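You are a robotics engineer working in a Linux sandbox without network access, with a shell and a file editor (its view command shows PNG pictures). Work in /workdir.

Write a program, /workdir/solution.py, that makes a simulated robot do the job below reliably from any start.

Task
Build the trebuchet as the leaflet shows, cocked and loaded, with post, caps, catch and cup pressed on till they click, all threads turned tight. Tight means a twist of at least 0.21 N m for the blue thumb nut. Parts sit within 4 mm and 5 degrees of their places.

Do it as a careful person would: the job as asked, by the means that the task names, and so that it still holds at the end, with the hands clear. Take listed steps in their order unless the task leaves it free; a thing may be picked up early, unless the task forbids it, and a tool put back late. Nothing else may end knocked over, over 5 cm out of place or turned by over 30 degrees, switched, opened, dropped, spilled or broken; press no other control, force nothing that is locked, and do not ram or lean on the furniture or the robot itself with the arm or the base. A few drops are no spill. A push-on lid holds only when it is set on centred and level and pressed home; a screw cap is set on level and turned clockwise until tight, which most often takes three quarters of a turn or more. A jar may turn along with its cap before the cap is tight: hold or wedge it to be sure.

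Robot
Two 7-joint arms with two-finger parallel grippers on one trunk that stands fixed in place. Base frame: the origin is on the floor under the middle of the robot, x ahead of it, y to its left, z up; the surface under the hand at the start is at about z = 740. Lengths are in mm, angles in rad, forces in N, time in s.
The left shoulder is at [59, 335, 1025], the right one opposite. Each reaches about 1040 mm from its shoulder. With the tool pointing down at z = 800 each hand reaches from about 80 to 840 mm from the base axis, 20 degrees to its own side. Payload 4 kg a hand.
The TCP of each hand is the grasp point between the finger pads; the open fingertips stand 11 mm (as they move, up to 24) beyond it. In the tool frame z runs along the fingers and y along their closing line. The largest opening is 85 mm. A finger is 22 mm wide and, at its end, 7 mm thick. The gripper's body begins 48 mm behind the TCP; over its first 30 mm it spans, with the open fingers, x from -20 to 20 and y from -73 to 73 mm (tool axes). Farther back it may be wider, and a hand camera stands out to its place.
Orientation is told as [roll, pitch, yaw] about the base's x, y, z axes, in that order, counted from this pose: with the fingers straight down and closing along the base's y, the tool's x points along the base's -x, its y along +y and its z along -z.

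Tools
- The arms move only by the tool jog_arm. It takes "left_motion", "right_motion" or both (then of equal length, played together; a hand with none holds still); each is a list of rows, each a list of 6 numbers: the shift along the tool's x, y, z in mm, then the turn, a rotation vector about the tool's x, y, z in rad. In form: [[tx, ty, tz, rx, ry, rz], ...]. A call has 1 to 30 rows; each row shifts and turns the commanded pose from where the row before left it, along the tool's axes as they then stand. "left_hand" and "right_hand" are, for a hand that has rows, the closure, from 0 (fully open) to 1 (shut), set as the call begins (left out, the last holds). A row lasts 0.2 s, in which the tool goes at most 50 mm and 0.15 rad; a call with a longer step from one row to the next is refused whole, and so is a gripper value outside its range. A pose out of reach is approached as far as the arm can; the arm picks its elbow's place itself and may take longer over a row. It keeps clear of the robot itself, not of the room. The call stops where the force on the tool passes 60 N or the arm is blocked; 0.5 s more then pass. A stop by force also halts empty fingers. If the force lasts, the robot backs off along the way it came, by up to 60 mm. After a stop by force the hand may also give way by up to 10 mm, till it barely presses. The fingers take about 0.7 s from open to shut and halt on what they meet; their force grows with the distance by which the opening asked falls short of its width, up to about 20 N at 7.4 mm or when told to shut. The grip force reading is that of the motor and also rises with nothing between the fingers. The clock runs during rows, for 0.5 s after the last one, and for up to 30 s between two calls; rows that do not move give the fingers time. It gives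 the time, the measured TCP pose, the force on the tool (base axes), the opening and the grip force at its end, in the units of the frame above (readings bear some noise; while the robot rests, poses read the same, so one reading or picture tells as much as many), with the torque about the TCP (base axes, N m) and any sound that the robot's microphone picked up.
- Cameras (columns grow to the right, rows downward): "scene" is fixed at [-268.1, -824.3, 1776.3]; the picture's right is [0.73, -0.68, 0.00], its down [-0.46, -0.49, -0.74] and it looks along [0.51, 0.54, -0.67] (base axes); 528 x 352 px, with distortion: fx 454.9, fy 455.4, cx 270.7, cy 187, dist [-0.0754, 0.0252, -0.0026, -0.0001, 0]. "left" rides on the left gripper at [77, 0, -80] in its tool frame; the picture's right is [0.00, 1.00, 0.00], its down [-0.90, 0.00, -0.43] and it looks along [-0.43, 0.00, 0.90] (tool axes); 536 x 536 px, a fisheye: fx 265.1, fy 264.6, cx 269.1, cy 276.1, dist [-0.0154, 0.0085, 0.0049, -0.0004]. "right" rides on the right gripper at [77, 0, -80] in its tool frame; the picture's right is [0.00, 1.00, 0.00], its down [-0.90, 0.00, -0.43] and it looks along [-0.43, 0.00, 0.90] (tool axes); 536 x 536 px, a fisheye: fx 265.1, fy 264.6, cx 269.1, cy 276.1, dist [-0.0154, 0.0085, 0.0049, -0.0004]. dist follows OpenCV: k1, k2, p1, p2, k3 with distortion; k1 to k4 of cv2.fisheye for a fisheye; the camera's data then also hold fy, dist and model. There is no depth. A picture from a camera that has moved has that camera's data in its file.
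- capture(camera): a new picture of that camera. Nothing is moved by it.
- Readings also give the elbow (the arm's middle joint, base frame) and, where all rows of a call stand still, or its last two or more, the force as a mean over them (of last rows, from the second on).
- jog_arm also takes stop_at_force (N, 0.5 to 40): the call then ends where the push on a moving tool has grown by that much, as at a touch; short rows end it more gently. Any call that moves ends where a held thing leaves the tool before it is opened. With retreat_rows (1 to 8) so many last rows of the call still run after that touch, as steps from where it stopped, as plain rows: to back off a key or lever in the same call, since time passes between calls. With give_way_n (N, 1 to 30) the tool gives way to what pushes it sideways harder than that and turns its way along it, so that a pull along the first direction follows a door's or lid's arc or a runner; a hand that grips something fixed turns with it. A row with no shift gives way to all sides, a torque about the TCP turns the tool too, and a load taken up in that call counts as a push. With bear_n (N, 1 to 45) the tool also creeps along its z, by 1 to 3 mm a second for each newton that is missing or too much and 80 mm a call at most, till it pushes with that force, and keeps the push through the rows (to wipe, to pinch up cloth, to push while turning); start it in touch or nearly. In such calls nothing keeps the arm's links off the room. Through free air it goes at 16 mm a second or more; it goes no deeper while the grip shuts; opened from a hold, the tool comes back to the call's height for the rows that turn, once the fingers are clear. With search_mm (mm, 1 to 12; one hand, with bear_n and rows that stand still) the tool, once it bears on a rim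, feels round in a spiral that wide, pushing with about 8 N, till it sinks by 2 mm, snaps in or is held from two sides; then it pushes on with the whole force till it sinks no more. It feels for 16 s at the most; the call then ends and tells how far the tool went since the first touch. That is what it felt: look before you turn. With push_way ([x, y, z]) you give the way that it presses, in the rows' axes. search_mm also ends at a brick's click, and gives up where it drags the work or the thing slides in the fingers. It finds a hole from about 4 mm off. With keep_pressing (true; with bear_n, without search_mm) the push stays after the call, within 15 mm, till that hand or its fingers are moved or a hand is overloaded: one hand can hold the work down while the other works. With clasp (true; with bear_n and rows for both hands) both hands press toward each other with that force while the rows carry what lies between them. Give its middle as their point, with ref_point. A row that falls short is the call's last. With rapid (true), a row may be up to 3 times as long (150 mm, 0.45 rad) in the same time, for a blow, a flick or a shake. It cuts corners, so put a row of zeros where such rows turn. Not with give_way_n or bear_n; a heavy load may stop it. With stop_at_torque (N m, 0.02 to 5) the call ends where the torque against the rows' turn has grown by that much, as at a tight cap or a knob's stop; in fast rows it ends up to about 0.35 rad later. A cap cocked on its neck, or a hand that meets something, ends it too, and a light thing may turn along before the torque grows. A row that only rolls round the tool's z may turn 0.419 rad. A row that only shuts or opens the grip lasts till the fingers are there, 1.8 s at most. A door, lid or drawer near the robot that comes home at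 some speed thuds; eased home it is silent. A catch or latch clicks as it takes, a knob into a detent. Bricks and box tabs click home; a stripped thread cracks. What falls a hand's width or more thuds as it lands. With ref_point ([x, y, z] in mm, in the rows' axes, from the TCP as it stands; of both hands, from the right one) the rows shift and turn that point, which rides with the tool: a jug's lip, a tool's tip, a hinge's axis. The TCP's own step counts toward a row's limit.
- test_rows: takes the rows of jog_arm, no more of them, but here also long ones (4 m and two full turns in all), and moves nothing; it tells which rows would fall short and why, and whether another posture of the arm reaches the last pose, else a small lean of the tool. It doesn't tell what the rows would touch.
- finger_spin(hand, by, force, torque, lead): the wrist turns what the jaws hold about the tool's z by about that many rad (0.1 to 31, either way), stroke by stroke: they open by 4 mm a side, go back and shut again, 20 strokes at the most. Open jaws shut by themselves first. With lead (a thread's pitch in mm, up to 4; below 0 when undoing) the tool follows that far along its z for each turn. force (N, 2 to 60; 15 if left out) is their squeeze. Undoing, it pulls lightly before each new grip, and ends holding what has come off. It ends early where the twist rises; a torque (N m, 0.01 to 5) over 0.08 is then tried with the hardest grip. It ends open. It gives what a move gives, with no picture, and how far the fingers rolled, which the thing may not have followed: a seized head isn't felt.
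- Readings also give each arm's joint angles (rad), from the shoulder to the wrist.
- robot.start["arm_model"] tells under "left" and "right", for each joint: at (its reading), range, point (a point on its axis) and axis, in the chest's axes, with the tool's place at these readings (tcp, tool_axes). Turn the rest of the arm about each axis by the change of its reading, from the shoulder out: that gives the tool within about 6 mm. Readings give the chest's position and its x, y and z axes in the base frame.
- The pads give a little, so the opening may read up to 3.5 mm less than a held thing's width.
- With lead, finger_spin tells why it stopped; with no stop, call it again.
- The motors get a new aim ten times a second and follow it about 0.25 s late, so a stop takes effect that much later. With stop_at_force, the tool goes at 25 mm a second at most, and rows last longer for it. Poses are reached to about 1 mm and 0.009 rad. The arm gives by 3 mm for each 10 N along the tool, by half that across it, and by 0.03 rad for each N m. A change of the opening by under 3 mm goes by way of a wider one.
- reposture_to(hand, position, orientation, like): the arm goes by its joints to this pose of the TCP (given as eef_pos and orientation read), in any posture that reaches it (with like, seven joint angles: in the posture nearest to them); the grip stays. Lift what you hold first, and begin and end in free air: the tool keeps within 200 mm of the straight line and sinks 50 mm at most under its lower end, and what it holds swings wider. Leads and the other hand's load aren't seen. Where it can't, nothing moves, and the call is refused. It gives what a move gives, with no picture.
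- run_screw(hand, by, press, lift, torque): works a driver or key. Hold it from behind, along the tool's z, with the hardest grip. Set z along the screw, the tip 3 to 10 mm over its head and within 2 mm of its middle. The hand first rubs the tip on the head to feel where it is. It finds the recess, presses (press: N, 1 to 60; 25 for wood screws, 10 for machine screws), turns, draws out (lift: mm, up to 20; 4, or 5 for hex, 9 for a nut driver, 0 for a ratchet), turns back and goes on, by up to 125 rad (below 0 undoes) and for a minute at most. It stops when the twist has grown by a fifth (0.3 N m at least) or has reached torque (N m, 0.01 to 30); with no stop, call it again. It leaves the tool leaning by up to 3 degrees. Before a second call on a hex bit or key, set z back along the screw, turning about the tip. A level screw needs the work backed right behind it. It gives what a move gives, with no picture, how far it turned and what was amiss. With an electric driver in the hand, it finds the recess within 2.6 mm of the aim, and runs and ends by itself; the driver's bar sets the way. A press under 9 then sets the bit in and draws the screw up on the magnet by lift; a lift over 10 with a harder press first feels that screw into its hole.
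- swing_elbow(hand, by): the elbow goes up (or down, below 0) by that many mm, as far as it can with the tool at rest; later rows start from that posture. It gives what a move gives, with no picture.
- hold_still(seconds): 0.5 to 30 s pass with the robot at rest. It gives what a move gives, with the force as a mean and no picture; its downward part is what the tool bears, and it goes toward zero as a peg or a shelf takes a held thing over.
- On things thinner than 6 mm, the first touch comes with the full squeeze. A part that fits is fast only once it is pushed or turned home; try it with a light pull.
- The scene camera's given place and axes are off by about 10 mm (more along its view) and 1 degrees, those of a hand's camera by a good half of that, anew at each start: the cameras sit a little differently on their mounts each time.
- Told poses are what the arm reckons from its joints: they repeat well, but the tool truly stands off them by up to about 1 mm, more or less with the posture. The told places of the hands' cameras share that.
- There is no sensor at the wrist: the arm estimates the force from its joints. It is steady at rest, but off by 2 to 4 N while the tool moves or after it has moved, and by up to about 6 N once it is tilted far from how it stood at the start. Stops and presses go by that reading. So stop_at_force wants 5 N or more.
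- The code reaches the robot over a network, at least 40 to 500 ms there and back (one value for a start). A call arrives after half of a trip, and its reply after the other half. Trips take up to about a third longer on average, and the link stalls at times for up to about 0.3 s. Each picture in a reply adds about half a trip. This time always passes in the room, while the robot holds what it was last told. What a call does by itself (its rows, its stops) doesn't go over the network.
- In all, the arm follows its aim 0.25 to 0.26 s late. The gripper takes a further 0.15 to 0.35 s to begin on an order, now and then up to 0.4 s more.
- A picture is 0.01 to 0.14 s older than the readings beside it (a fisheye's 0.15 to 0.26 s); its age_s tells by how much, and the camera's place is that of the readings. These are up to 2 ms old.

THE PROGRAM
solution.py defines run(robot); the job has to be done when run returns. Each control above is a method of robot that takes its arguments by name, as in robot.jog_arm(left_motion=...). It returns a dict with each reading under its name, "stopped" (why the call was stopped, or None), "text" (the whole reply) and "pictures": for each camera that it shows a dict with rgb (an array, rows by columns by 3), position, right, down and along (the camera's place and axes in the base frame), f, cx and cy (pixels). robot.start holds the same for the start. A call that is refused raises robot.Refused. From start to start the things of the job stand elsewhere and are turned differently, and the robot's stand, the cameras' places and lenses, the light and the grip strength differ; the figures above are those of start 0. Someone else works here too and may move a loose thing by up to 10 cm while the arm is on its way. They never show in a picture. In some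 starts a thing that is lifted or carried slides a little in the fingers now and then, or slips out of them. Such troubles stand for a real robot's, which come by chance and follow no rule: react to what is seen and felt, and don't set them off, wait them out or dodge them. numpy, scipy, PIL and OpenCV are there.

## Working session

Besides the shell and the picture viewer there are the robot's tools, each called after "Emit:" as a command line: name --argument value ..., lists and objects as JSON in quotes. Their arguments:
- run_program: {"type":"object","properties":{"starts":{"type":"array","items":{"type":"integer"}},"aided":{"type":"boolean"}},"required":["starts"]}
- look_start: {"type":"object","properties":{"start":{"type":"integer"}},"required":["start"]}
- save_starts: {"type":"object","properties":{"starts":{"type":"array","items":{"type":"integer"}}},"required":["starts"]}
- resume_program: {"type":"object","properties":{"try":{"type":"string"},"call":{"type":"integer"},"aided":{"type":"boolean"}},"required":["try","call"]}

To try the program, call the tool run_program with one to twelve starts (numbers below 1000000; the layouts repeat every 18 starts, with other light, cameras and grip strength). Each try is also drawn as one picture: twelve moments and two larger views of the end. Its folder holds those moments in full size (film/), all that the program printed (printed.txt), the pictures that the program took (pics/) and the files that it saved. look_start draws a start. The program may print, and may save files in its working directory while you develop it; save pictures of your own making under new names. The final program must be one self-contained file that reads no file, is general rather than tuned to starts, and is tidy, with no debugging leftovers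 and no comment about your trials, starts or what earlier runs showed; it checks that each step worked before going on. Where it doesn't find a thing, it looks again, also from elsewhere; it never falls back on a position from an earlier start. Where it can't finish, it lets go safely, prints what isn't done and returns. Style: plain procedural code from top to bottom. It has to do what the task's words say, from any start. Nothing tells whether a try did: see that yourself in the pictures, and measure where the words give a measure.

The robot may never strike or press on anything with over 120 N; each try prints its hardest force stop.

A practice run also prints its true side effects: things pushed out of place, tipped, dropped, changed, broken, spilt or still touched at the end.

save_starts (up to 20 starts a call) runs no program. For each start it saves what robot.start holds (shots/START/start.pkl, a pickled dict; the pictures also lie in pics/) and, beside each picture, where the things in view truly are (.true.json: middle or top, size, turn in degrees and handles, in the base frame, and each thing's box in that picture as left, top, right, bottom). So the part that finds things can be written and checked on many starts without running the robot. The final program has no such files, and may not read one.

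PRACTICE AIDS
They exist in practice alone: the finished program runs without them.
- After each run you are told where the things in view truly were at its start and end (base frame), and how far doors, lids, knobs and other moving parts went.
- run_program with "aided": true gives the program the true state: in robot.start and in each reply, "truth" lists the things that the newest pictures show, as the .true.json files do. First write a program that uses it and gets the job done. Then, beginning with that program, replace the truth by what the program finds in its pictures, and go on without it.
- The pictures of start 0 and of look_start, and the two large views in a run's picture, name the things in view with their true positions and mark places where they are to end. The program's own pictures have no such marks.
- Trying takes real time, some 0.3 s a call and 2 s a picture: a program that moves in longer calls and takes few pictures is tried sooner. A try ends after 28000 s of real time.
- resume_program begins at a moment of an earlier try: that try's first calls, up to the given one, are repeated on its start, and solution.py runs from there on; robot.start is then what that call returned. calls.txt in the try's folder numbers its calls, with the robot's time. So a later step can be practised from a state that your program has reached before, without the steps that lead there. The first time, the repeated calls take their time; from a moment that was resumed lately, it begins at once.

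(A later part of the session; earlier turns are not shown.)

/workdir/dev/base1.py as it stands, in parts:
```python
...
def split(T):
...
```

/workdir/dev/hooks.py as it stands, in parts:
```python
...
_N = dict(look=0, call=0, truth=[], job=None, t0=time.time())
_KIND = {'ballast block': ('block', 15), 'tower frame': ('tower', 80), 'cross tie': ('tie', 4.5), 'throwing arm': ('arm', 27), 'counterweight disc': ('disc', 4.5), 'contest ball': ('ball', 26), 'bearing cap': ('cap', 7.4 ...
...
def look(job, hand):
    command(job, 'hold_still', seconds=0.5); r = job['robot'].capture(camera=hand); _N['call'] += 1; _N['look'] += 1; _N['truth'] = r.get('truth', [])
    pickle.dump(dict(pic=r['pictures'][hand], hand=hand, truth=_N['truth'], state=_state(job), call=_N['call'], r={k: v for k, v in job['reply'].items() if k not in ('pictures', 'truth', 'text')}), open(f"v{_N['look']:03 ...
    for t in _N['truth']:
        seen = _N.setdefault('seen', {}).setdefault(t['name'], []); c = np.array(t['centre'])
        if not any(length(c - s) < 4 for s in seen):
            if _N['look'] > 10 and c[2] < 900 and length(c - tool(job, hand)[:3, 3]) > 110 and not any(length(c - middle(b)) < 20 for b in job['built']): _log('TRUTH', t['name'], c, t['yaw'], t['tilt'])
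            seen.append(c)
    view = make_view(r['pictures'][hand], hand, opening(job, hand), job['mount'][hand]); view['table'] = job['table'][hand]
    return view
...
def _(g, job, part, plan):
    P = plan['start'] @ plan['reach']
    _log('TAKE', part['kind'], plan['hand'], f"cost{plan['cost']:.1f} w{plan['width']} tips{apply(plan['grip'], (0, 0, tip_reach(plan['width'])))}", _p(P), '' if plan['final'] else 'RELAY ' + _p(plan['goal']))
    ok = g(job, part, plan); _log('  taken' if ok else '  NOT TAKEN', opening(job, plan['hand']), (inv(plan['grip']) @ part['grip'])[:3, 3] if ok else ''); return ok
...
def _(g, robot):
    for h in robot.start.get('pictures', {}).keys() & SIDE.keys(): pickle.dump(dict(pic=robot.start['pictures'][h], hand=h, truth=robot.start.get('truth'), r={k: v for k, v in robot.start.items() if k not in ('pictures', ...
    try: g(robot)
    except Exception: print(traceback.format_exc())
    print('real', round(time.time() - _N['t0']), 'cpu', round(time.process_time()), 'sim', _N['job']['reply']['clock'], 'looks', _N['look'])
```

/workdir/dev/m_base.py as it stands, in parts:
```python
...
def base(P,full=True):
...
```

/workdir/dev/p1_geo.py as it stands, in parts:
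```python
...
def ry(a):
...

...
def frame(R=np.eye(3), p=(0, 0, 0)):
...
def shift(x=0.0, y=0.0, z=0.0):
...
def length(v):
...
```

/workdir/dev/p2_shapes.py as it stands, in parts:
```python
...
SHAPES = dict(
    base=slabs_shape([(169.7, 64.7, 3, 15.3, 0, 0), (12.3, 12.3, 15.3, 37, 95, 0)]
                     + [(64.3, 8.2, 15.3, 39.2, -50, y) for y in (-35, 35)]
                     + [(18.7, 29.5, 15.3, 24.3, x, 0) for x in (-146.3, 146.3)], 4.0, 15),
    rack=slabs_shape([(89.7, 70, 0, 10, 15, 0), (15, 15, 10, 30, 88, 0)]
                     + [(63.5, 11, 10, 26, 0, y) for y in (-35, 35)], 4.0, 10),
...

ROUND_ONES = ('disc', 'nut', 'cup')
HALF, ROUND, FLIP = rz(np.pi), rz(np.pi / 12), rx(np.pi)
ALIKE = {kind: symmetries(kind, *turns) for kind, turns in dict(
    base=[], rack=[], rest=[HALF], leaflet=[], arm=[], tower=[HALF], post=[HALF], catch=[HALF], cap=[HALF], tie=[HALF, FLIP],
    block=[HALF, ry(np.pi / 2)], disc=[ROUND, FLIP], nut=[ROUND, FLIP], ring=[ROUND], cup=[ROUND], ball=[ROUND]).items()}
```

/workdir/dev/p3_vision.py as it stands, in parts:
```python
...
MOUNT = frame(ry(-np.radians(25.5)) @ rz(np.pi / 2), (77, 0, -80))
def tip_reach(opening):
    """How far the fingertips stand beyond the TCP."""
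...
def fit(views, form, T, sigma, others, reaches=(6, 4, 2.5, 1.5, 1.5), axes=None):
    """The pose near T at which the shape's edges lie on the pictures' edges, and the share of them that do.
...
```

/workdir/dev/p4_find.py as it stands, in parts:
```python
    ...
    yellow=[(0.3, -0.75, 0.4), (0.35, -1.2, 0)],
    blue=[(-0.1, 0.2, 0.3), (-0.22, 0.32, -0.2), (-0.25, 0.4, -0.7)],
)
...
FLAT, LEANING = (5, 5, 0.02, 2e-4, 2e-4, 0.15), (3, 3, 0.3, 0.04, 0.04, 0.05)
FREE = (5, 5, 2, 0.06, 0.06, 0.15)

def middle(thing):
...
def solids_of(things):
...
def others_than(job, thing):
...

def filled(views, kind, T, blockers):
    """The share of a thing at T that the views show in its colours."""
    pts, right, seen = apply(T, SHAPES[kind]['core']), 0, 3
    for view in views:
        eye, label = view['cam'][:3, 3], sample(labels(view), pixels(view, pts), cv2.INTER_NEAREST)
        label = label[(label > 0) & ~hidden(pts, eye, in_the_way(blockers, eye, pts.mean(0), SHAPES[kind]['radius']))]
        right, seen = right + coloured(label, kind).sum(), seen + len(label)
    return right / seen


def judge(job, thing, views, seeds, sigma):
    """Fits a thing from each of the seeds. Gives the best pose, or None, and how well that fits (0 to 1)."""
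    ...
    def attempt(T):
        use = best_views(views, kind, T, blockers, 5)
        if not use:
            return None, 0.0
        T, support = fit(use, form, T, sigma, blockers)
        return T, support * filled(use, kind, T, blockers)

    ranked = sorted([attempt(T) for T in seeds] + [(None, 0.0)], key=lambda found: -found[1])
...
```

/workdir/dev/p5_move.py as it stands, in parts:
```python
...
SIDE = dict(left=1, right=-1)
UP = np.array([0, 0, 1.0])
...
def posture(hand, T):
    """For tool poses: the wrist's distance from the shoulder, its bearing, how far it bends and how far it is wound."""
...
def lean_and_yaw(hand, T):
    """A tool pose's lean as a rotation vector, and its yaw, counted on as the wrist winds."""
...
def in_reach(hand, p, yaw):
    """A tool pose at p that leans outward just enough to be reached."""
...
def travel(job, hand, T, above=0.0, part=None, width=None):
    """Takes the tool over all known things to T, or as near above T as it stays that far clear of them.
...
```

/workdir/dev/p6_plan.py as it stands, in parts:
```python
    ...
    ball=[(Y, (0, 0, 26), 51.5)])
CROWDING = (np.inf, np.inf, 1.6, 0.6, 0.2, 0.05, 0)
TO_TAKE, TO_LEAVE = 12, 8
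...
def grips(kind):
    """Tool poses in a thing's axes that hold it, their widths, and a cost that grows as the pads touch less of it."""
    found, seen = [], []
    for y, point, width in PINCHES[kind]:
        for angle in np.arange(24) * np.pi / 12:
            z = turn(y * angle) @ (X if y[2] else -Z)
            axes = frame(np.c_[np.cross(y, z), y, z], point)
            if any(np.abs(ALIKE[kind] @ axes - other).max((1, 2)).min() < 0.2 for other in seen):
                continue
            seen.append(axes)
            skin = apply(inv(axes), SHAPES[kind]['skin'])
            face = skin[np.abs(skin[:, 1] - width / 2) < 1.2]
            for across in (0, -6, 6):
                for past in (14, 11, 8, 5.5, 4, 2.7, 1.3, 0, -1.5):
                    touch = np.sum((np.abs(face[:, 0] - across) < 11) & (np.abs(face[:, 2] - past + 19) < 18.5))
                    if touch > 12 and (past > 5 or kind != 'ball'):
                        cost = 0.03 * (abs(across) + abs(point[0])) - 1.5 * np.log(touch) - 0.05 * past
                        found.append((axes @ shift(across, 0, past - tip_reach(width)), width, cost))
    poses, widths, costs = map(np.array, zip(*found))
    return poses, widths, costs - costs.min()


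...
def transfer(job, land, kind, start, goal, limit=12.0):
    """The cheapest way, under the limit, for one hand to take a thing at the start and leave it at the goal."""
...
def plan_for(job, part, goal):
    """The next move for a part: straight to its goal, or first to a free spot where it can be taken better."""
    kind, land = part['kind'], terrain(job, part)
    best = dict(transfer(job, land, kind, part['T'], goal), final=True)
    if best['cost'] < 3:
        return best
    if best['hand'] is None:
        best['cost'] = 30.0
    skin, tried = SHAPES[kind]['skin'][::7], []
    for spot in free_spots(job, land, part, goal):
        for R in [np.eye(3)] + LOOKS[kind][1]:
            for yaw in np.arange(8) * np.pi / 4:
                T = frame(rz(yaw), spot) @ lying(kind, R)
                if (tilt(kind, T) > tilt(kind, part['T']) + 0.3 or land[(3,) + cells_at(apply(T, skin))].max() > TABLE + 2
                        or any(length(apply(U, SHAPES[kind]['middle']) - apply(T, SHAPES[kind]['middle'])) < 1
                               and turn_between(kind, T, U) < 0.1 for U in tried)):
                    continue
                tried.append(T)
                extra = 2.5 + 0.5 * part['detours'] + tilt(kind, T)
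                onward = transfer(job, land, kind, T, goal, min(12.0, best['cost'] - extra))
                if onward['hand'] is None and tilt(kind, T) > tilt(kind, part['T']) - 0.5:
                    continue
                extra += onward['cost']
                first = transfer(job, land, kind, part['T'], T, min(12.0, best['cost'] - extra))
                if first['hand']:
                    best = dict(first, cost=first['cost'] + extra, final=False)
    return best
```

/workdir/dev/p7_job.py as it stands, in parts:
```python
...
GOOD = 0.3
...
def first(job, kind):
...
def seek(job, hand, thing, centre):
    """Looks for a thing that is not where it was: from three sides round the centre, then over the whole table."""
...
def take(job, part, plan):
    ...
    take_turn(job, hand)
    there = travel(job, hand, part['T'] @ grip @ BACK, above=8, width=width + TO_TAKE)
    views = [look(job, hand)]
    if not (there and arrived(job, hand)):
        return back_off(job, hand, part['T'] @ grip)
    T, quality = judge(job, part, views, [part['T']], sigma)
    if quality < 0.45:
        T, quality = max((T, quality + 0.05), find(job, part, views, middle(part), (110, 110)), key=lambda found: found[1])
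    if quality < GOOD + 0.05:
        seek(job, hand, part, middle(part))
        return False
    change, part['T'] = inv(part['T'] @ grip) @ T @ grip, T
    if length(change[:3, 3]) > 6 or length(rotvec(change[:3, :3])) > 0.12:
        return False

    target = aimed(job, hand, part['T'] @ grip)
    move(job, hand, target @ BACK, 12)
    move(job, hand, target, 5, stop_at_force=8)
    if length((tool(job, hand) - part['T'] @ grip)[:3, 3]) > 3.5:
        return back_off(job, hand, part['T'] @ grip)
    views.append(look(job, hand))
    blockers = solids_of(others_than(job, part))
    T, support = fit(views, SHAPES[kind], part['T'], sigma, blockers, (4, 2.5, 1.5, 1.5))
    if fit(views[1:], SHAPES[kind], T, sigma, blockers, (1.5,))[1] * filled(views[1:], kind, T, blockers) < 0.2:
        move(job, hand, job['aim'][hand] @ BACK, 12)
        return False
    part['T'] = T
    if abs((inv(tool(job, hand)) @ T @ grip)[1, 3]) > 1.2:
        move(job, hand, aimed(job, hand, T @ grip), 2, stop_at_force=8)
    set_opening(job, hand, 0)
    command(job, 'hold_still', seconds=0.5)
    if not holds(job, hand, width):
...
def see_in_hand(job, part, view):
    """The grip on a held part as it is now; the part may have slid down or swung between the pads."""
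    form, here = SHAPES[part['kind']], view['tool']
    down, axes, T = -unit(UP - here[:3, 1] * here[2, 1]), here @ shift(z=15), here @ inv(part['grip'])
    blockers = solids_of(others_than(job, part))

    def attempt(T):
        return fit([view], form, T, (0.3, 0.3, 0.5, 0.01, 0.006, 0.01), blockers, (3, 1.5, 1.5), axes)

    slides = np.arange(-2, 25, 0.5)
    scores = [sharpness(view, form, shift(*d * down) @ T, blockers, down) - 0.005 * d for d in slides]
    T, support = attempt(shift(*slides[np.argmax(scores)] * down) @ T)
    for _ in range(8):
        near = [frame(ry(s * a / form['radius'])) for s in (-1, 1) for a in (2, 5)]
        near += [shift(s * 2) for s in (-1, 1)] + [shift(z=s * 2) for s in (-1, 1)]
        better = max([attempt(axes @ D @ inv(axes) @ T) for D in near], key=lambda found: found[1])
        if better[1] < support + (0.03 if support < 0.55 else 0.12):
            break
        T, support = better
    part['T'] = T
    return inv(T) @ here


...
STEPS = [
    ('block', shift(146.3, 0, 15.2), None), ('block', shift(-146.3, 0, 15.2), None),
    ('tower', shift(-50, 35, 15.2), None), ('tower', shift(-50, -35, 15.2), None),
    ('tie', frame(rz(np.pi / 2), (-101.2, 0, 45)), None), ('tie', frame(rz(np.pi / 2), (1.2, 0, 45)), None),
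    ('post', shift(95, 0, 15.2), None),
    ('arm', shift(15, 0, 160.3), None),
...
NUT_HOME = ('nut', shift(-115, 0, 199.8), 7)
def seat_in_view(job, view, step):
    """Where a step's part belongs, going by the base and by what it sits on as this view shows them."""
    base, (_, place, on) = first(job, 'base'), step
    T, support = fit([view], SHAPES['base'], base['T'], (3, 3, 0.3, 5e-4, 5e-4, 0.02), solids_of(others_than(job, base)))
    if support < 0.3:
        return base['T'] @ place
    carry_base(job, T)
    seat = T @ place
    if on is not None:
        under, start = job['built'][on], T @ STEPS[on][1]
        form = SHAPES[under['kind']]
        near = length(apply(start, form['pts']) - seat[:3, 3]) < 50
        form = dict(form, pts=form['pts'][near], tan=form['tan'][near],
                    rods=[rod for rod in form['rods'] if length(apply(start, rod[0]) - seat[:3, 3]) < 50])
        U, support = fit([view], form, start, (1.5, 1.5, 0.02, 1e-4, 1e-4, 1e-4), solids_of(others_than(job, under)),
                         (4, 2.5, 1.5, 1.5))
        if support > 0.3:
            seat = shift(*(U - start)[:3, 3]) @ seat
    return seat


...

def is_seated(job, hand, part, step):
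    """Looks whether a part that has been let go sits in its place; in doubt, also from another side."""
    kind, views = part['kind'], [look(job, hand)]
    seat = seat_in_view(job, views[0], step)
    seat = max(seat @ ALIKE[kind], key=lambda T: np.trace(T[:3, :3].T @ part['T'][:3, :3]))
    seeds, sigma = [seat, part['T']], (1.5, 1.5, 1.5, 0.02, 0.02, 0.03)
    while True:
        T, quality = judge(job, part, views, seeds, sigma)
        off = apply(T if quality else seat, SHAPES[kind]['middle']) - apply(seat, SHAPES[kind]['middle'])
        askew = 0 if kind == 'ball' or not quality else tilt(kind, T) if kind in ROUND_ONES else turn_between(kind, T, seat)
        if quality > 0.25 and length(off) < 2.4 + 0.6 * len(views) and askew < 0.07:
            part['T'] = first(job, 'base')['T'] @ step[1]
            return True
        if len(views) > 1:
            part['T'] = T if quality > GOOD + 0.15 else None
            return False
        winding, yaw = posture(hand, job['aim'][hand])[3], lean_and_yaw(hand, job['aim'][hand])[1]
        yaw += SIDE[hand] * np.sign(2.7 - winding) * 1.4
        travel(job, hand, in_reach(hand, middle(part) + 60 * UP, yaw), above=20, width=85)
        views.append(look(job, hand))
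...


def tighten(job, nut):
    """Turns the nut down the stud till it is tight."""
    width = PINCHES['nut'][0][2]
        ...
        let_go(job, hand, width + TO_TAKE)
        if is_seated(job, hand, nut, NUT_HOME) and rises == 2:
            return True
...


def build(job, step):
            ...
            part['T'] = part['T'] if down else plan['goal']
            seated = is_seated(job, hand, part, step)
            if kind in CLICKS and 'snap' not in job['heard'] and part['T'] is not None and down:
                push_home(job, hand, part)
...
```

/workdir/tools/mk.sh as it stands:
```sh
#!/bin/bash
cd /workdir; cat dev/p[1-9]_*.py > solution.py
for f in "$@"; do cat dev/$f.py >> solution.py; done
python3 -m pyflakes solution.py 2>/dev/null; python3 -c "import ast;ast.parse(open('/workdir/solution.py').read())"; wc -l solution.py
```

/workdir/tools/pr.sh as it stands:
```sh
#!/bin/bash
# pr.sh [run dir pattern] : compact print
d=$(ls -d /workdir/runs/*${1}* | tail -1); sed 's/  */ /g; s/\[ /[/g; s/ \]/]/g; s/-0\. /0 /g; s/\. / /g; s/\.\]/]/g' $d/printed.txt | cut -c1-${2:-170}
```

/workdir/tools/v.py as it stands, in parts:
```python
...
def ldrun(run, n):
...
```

View /tmp/a.png

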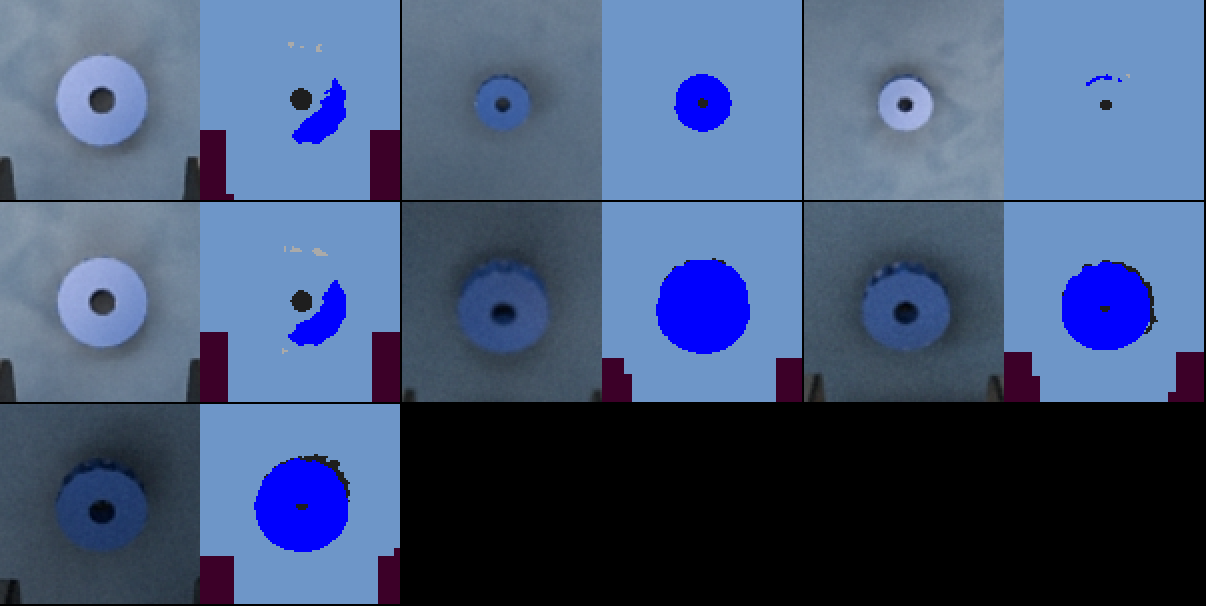

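```bash
cd /workdir && for s in 0 23 24; do tools/pr.sh 028_start$s | grep -E "TAKE" | cut -c1-110 | sed 's/tips//' ; echo; done | head -64
```

```text
[108s c45 v14] TAKE block right cost1.9 w50 [0 0 13.7] [348.7 -327.7 774.9] y-5 t0.0 
[146s c66 v18] TAKE block right cost1.9 w30 [0 0 17.7] [547 -248.7 775.7] y-20 t0.0 
[183s c89 v23] TAKE tower left cost0.0 w8.2 [0 0 121] [595.3 280 895.7] y77 t0.3 
[228s c113 v27] TAKE tower left cost0.0 w8.2 [0 0 121] [526.3 294.9 896.9] y77 t0.4 
[266s c134 v31] TAKE tie left cost3.9 w14.0 [0 0 1.9] [308.1 236.7 766.4] y-74 t0.0 
[303s c154 v35] TAKE tie left cost10.7 w14.0 [-24 0 4.6] [367.3 402.9 768.3] y8 t15.0 RELAY [324 -52 740] 
[348s c176 v38] TAKE tie left cost3.3 w14.0 [0 0 -0.9] [324 -52 765.4] y-45 t0.0 
[379s c198 v42] TAKE post left cost0.0 w16 [0 0 113] [336.7 328.6 877.5] y-111 t0.0 
[429s c226 v49] TAKE post right cost3.5 w31 [7.8 0 135.2] [414.5 -232.7 771.8] y64 t46.5 
[495s c257 v54] TAKE arm left cost1.1 w16.2 [-20 0 -3.4] [602 -33.6 773.6] y-90 t1.6 
[539s c279 v58] TAKE catch left cost1.5 w5.6 [0 0 16.5] [400.6 259.9 780.9] y-80 t0.0 
[570s c299 v62] TAKE cap left cost3.3 w34.5 [0 0 1.9] [315.2 54.3 765.2] y-175 t0.0 
[606s c320 v66] TAKE cap left cost3.3 w34.5 [0 0 1.9] [578.3 421 765.2] y-106 t0.0 
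[640s c340 v70] TAKE disc left cost1.5 w39.5 [0 0 3.2] [372 -245.1 765.9] y-135 t0.0 
[679s c361 v74] TAKE disc right cost1.5 w39.5 [0 0 3.2] [333.1 -478.6 766] y-105 t0.0 
[729s c385 v78] TAKE disc right cost1.5 w39.5 [0 0 3.2] [369.7 -399 765.9] y-45 t0.0 
[769s c408 v83] TAKE nut left cost0.7 w29.5 [0 0 1.5] [356.3 -175.9 765.3] y180 t0.0 
[1017s c443 v89] TAKE cup right cost0.0 w48.6 [0 0 6] [624.5 -366.8 767.4] y-90 t0.0 
[1061s c467 v93] TAKE ball right cost0.2 w51.5 [0 0 15] [465.4 -378.9 775.7] y-90 t0.0 

[117s c45 v14] TAKE block right cost1.9 w50 [0 0 13.7] [476.6 -142.5 774.9] y-30 t0.0 
[168s c69 v19] TAKE block right cost1.9 w30 [0 0 12.3] [547.7 -512.1 776] y-19 t0.0 
[205s c89 v23] TAKE tower left cost1.2 w8.2 [-3.6 0 121.5] [658.5 216.8 895.6] y93 t14.9 
[271s c118 v28] TAKE tower left cost2.0 w27.8 [0 9.4 134] [731.8 224.4 907.3] y3 t15.2 
[317s c141 v32] TAKE tie left cost3.9 w14.0 [0 0 1.9] [519.7 141.8 766.4] y-146 t0.0 
[366s c167 v37] TAKE tie left cost4.4 w14.0 [0 0 1.9] [557.7 375 766.4] y-3 t0.0 
[423s c196 v42] TAKE post left cost1.1 w16 [0 7 114.9] [688.2 251.7 886.1] y-57 t30.0 
[482s c226 v47] TAKE arm right cost1.3 w16.2 [-22.8 0 -6] [735.8 -97.2 770.7] y88 t15.3 
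[529s c248 v51] TAKE catch right cost2.0 w5.6 [0 1 18.1] [507.7 204.9 781.7] y25 t15.0 
[569s c269 v55] TAKE cap right cost3.4 w34.5 [0 0 1.9] [440.4 -3.4 765.2] y163 t0.0 
[611s c290 v59] TAKE cap left cost4.9 w34.5 [0 6.8 5.1] [807.2 158.8 767.6] y-41 t15.0 
[656s c311 v63] TAKE disc right cost1.8 w39.5 [0 0 3.2] [727 -330.3 765.9] y150 t0.0 
[703s c332 v67] TAKE disc right cost1.9 w39.5 [0 0 3.2] [468.3 -488.2 765.9] y-105 t0.0 
[749s c354 v71] TAKE disc right cost2.6 w39.5 [-6.1 0 4.8] [786.8 -505.6 766.8] y-45 t15.0 
[791s c375 v75] TAKE nut right cost1.4 w29.5 [0 0 1.5] [551.5 -424.4 765.3] y-105 t0.0 
[1059s c411 v81] TAKE cup right cost0.0 w48.6 [0 0 6] [572.8 -349.3 767.4] y-90 t0.0 
[1113s c434 v85] TAKE ball right cost0.2 w51.5 [0 0 15] [675.8 -470.3 775.7] y-90 t0.0 

[113s c46 v14] TAKE block right cost1.9 w50 [0 0 13.7] [543.6 -210.5 774.9] y4 t0.0 
[152s c67 v18] TAKE block left cost2.7 w30 [0 -6.1 14.7] [623.7 -166.9 777.9] y-61 t15.0 
[197s c91 v23] TAKE tower left cost0.4 w8.2 [-2.8 0 124.4] [707.4 375.1 898.8] y86 t15.3 
[249s c120 v28] TAKE tower left cost1.7 w27.8 [0 3.6 132.5] [775.1 375.3 906] y-4 t15.2 
[286s c141 v32] TAKE tie left cost2.9 w14.0 [0 0 1.9] [511.3 274.9 766.4] y-123 t0.0 
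[325s c162 v36] TAKE tie left cost3.9 w14.0 [0 0 1.9] [509.3 -19.4 766.4] y-44 t0.0 
[359s c183 v40] TAKE post left cost0.3 w16 [0 -3.6 113.5] [537 155.3 877.1] y-69 t15.0 
[397s c205 v44] TAKE arm left cost3.3 w16.2 [-17.9 0 -3.1] [776.3 98.1 773.3] y-91 t16.1 
[433s c226 v48] TAKE catch left cost2.0 w5.6 [0 1 18.1] [594.9 367.3 781.7] y-73 t15.0 
[474s c250 v53] TAKE cap left cost4.0 w34.5 [0 0 1.9] [497 465.9 765.2] y76 t0.0 
[510s c270 v57] TAKE cap left cost3.3 w34.5 [0 0 1.9] [696.6 487.9 765.2] y-102 t0.0 
[544s c290 v61] TAKE disc left cost1.5 w39.5 [0 0 3.2] [505.1 -112.3 766] y-180 t0.0 
[589s c311 v65] TAKE disc right cost3.8 w39.5 [-5.2 0 7.5] [616 -302.4 767.2] y-45 t30.0 
[640s c335 v69] TAKE disc right cost3.8 w39.5 [-5.2 0 7.5] [813.6 -139.5 767.2] y15 t30.0 
[674s c355 v73] TAKE nut right cost2.5 w29.5 [-7.2 0 6.5] [537.3 -302.7 767.1] y90 t30.0 
[699s c368 v77] NOT TAKEN 84.8 
[699s c368 v77] TAKE nut right cost2.4 w29.5 [-7.2 0 6.5] [537.5 -302.3 768] y90 t29.4 
[728s c382 v81] NOT TAKEN 85.3 
[728s c382 v81] TAKE nut right cost2.3 w29.5 [7.9 0 8.8] [540 -300.7 767.2] y135 t29.4 
[993s c418 v87] TAKE cup right cost0.3 w48.6 [0 0 6] [714.6 -378.6 767.4] y-90 t0.0 
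[1040s c441 v91] TAKE ball right cost0.6 w51.5 [-2.1 0 18.3] [744.2 -185.7 778.3] y45 t15.0 
```

```bash
cd /workdir && python3 - <<'E'
def sub(f, a, b):
    s = open(f).read(); assert s.count(a) == 1, (f, a, s.count(a)); open(f, 'w').write(s.replace(a, b))
sub('dev/p4_find.py', "blue=[(-0.1, 0.2, 0.3), ", "blue=[(0.06, 0.12, 0.35), (-0.1, 0.2, 0.3), ")
sub('dev/p4_find.py', "        return T, support * filled(use, kind, T, blockers)\n", "        return T, likeness(use, kind, T, blockers, support)\n")
sub('dev/p4_find.py', '''def filled(views, kind, T, blockers):
    """The share of a thing at T that the views show in its colours."""
''', '''def likeness(views, kind, T, blockers, support):
    """The edges' support times the share of the thing that has its colours. Plain edges make up for glare."""
''')
sub('dev/p4_find.py', "    return right / seen\n", "    return support * max(right / seen, 2 * support - 0.9)\n")
sub('dev/p7_job.py', "if fit(views[1:], SHAPES[kind], T, sigma, blockers, (1.5,))[1] * filled(views[1:], kind, T, blockers) < 0.2:", "if likeness(views[1:], kind, T, blockers, fit(views[1:], SHAPES[kind], T, sigma, blockers, (1.5,))[1]) < 0.2:")
sub('dev/p7_job.py', '''    if quality < GOOD + 0.05:
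        seek(''', '''    if quality < GOOD + 0.05:
        job['failed'][hand].append(part['T'] @ grip)
        seek(''')
s = open('dev/p7_job.py').read()
a, b = s.index('def is_seated'), s.index('def tighten')
s = s[:a] + '''def is_seated(job, hand, part, step, felt):
    """Looks whether a part that has been let go sits in its place; unless it was felt to, also from another side."""
    kind, views = part['kind'], [look(job, hand)]
    seat = seat_in_view(job, views[0], step)
    seat = max(seat @ ALIKE[kind], key=lambda T: np.trace(T[:3, :3].T @ part['T'][:3, :3]))
    T, quality = judge(job, part, views, [seat], SEATED)
    if not (felt and quality > GOOD and length((T - seat)[:2, 3]) < 3.5):
        winding, yaw = posture(hand, job['aim'][hand])[3], lean_and_yaw(hand, job['aim'][hand])[1]
        yaw += SIDE[hand] * np.sign(2.7 - winding) * 1.4
        travel(job, hand, in_reach(hand, seat[:3, 3] + SHAPES[kind]['middle'] + 60 * UP, yaw), above=20, width=85)
        views.append(look(job, hand))
        seated = judge(job, part, views, [seat], SEATED)[1]
        T, quality = judge(job, part, views, [part['T']] + [shift(z=z) @ seat for z in (0, 5, 10, 17)], FREE)
        if seated < max(GOOD, quality - 0.05):
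            part['T'] = T if quality > GOOD else None
            off = part['T'] is not None and middle(part) - middle(dict(part, T=seat))
            if off is False or off[2] > 2.5 or length(off[:2]) > 4.5:
                return False
    part['T'] = first(job, 'base')['T'] @ step[1]
    return True


''' + s[b:]
s = s.replace("is_seated(job, hand, nut, NUT_HOME)", "is_seated(job, hand, nut, NUT_HOME, 30 < turned < 45)")
s = s.replace('''            seated = is_seated(job, hand, part, step)
            if kind''', '''            seated = is_seated(job, hand, part, step, down and (part['T'] - plan['goal'])[2, 3] < 3.5)
            if kind''')
s = s.replace("seated = is_seated(job, hand, part, step)", "seated = is_seated(job, hand, part, step, 'snap' in job['heard'])")
s = s.replace("(0.3, 0.3, 0.5, 0.01, 0.006, 0.01), blockers, (3, 1.5, 1.5), axes)", "(0.3, 0.6, 0.5, 0.02, 0.006, 0.02), blockers, (4, 2.5, 1.5, 1.5), axes)")
s = s.replace("near = [frame(ry(s * a / form['radius'])) for s in (-1, 1) for a in (2, 5)]", "near = [frame(R(s * a / form['radius'])) for s in (-1, 1) for R, a in ((ry, 2), (ry, 5), (rx, 2))]")
open('dev/p7_job.py', 'w').write(s)
sub('dev/p4_find.py', "FREE = (5, 5, 2, 0.06, 0.06, 0.15)", "FREE, SEATED = (5, 5, 2, 0.06, 0.06, 0.15), (1.5, 1.5, 0.05, 0.003, 0.003, 0.03)")
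sub('dev/p2_shapes.py', "ROUND_ONES = ('disc', 'nut', 'cup')\n", "")
sub('dev/p6_plan.py', '''                        found.append((axes @ shift(across, 0, past - tip_reach(width)), width, cost))
''', '''                        T = axes @ shift(across, 0, past - tip_reach(width))
                        end_on = kind == 'post' and length((T @ MOUNT)[:2, 3]) < 40
                        found.append((T, width, cost + 1.5 * end_on))
''')
sub('dev/p6_plan.py', "CROWDING = (np.inf, np.inf, 1.6,", "CROWDING = (np.inf, 15, 1.6,")
sub('dev/p6_plan.py', '''                    best = dict(first, cost=first['cost'] + extra, final=False)
    return best
''', '''                    best = dict(first, cost=first['cost'] + extra, final=False)
    return best if best['hand'] else dict(transfer(job, land, kind, part['T'], goal, 45.0), final=True)
''')
sub('dev/hooks.py', "            if _N['look'] > 10 and c[2] < 900", "            if seen and not job.get('busy') == t['name'] and c[2] < 900")
sub('dev/hooks.py', "    try: g(robot)", "    for t in robot.start.get('truth') or []: _N.setdefault('seen', {}).setdefault(t['name'], []).append(np.array(t['centre']))\n    try: g(robot)")
sub('dev/hooks.py', "    P = plan['start'] @ plan['reach']\n", "    P = plan['start'] @ plan['reach']; job['busy'] = {v[0]: k for k, v in _KIND.items()}[part['kind']]\n")
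E
cat > dev/t_seated.py <<'E'
exec(open('/workdir/tools/v.py').read())
import re
for run in sys.argv[1:]:
    D = sorted(glob.glob(f'/workdir/runs/{run}*'))[0]; out = []
    L = open(D + '/printed.txt').read().split('\n')
    for i, l in enumerate(L):
        if 'IS_SEATED' in l:
            n = int(re.search(r' v(\d+)', l).group(1)) - bool(re.search(r'judge \w+ 2 ', L[i - 1])); job, v = ldrun(run, n)
            k = len(job['built']); part = [t for t in job['things'] if 'grip' in t and not any(t is b for b in job['built'])]
            step = STEPS[k] if part else NUT_HOME; part = part[0] if part else first(job, 'nut')
            B = first(job, 'base'); sb = fit([v], SHAPES['base'], B['T'], (3, 3, 0.3, 5e-4, 5e-4, 0.02), solids_of(others_than(job, B)))[1]
            seat = seat_in_view(job, v, step); T, q = judge(job, part, [v], [seat], SEATED)
            out.append(f"{part['kind']} {q:.2f}/{length((T - seat)[:2, 3]):.1f}/b{sb:.2f}")
    print(run, ' '.join(out))
E
python3 dev/t_seated.py 026 028_start0 028_start23 028_start24 028_start33
```

```text
026 block 0.58/0.5/b0.93 block 0.80/0.9/b0.73 tower 0.87/1.3/b0.84 tower 0.82/1.1/b0.81 tie 0.80/0.4/b0.75 tie 0.82/0.7/b0.88 post 0.44/1.1/b0.78 arm 0.83/0.3/b0.74 catch 0.72/0.4/b0.81 cap 0.79/0.5/b0.66 cap 0.79/0.5/b0.81 disc 0.85/0.7/b0.83 disc 0.65/0.7/b0.84 disc 0.57/0.4/b0.83 nut 0.57/0.4/b0.87
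028_start0 block 0.61/0.4/b0.91 block 0.76/0.7/b0.84 tower 0.90/0.6/b0.82 tower 0.83/1.1/b0.79 tie 0.82/0.3/b0.81 tie 0.73/0.7/b0.74 post 0.05/0.9/b0.78 post 0.77/0.2/b0.77 arm 0.77/1.0/b0.75 catch 0.80/1.4/b0.78 cap 0.70/0.3/b0.68 cap 0.78/0.4/b0.83 disc 0.87/1.4/b0.84 disc 0.66/0.8/b0.78 disc 0.58/1.1/b0.84 nut 0.67/0.6/b0.77 nut 0.76/0.7/b0.83 cup 0.98/0.7/b0.78 ball 0.97/0.2/b0.77
028_start23 block 0.53/0.6/b0.90 block 0.68/0.2/b0.63 tower 0.76/0.6/b0.80 tower 0.66/0.2/b0.81 tie 0.84/0.2/b0.85 tie 0.76/0.3/b0.86 post 0.69/0.8/b0.81 arm 0.50/0.7/b0.72 catch 0.54/0.2/b0.88 cap 0.73/0.4/b0.64 cap 0.66/2.0/b0.83 disc 0.76/0.8/b0.77 disc 0.61/0.5/b0.73 disc 0.72/0.6/b0.77 nut 0.69/1.2/b0.80 nut 0.66/0.2/b0.84 cup 0.90/0.7/b0.74 ball 0.82/0.6/b0.79
028_start24 block 0.65/0.5/b0.94 block 0.58/1.3/b0.85 tower 0.75/0.5/b0.77 tower 0.65/0.5/b0.83 tie 0.79/0.7/b0.80 tie 0.72/0.3/b0.86 post 0.75/1.0/b0.71 arm 0.86/0.7/b0.78 catch 0.52/0.6/b0.84 cap 0.78/0.0/b0.67 cap 0.76/1.1/b0.79 disc 0.88/0.6/b0.78 disc 1.03/0.7/b0.74 disc 1.04/0.8/b0.77 nut 0.83/0.2/b0.78 nut 0.69/0.2/b0.81 cup 0.93/0.8/b0.73 ball 0.74/2.1/b0.79
028_start33 block 0.56/0.6/b0.91 block 0.70/0.7/b0.71
```

```bash
cd /workdir && sed -i 's/return support \* max(right \/ seen, 2 \* support - 0.9)/return support * np.clip(2 * support - 0.9, right \/ seen, 1)/' dev/p4_find.py && python3 - <<'E'
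def sub(f, a, b):
    s = open(f).read(); assert s.count(a) == 1, (f, a, s.count(a)); open(f, 'w').write(s.replace(a, b))
sub('/workdir/dev/p7_job.py', '''    if support < 0.3:
        return base['T'] @ place''', '''    if support < 0.45:
        return base['T'] @ place''')
E
tools/mk.sh hooks; cat dev/t_find.py | head -30; timeout 500 python3 dev/t_find.py 18 2>&1 | tail -30 | cut -c1-150
```

```text
1570 solution.py
exec(open('/workdir/tools/v.py').read())
ims = []
for s in map(int, sys.argv[1:]):
    V, truth, B = anyset(s); TT = true_things(truth); job = dict(things=[]); V = [v for v in V if v['name'][1] not in '56']
    job['things'].append(dict(kind='base', T=B)); print('start', s, B[:2, 3])
    for kind in 'leaflet rack tower tower post arm rest ball cup catch cap cap tie tie nut block block disc disc disc ring'.split():
        t = time.time(); th = dict(kind=kind, T=None); c, r = B[:2, 3], (330, 560)
        if kind == 'leaflet': c, r = B[:2, 3] + (300, 0), (100, 150)
        if kind == 'rest': c, r = job['things'][-1]['T'][:2, 3], (60, 110)
        if kind == 'tower':
            y = 35 if len(job['things']) == 3 else -35
            T, q = judge(job, th, V, [job['things'][2]['T'] @ frame(rx(a), (0, y, 10)) for a in np.arange(-0.15, 0.16, 0.05)], (1.5,1.5,1,.05,.05,.02))
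        else: T, q = find(job, th, V, c, r)
        th['T'] = T
        if T is None: print('   ', kind, 'NONE'); continue
        job['things'].append(th)
        tr = [U for k, U in TT if k == kind]; e = ''
        if tr: U = min(tr, key=lambda U: length(U[:3, 3] - T[:3, 3])); e = f"err {(middle(th) - middle(dict(kind=kind, T=U))).round(1)} {np.degrees(turn_between(kind, T, U)):.1f}"
        print(f'    {kind:8s} {q:.2f} {T[:3, 3].round(0)} {yawof(T):.0f} {e} t {time.time() - t:.1f}')
    for i in (2, 4, 10): ims.append(draw(V[i], [(SHAPES[t['kind']], t['T'], solids_of(others_than(job, t))) for t in job['things']], half=268))
cv2.imwrite('tmp/a.png', stack(ims, 3))
start 18 [469.59 -32.52]
    leaflet  0.72 [673. -50. 740.] 2  t 2.2
    rack     0.53 [560. 289. 740.] -102  t 2.9
    tower    0.45 [595. 281. 747.] -105 err [ 2.2  2.2 -2.7] 2.5 t 3.9
    tower    0.50 [526. 297. 752.] -103 err [-1.4  2.7  1.9] 0.7 t 4.3
    post     0.52 [336. 330. 740.] 158 err [-0.2  1.   0. ] 1.4 t 4.0
    arm      0.41 [606. -51. 747.] -90 err [ 3.3  1.7 -5.3] 0.9 t 4.4
    rest     0.32 [607. -47. 740.] 90  t 3.2
    ball     0.79 [ 465. -378.  740.] 0 err [-1.2 -0.6 -0.2] 6.1 t 1.3
    cup      0.74 [ 624. -365.  740.] -0  t 1.0
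    catch    0.69 [400. 261. 740.] 10 err [-0.4  1.1  0. ] 0.2 t 1.3
    cap      0.76 [315.  55. 740.] 95 err [ 0.2  0.4 -0. ] 0.2 t 1.2
    cap      0.75 [577. 423. 740.] 162 err [-1.3  2.1 -0. ] 0.8 t 2.2
    tie      0.79 [307. 237. 740.] 106 err [-0.8  0.4  0. ] 0.1 t 1.3
    tie      0.63 [335. 401. 740.] 8 err [-1.7  2.   0. ] 0.2 t 1.6
    nut      0.72 [ 356. -175.  740.] -0  t 0.6
    block    0.77 [ 546. -248.  740.] 70 err [-0.8 -0.7  0. ] 0.0 t 1.7
    block    0.74 [ 348. -327.  740.] 175 err [-1.   0.5 -0. ] 0.4 t 1.6
    disc     0.78 [ 333. -478.  740.] -0 err [-0.3  0.3 -0. ] 6.9 t 0.7
    disc     0.78 [ 369. -398.  740.] -0 err [-0.7  0.2  0. ] 7.2 t 0.7
    disc     0.77 [ 371. -244.  740.] -0 err [-0.7  0.1  0. ] 3.1 t 0.7
    ring     0.52 [ 544. -373.  740.] -0  t 1.0
```

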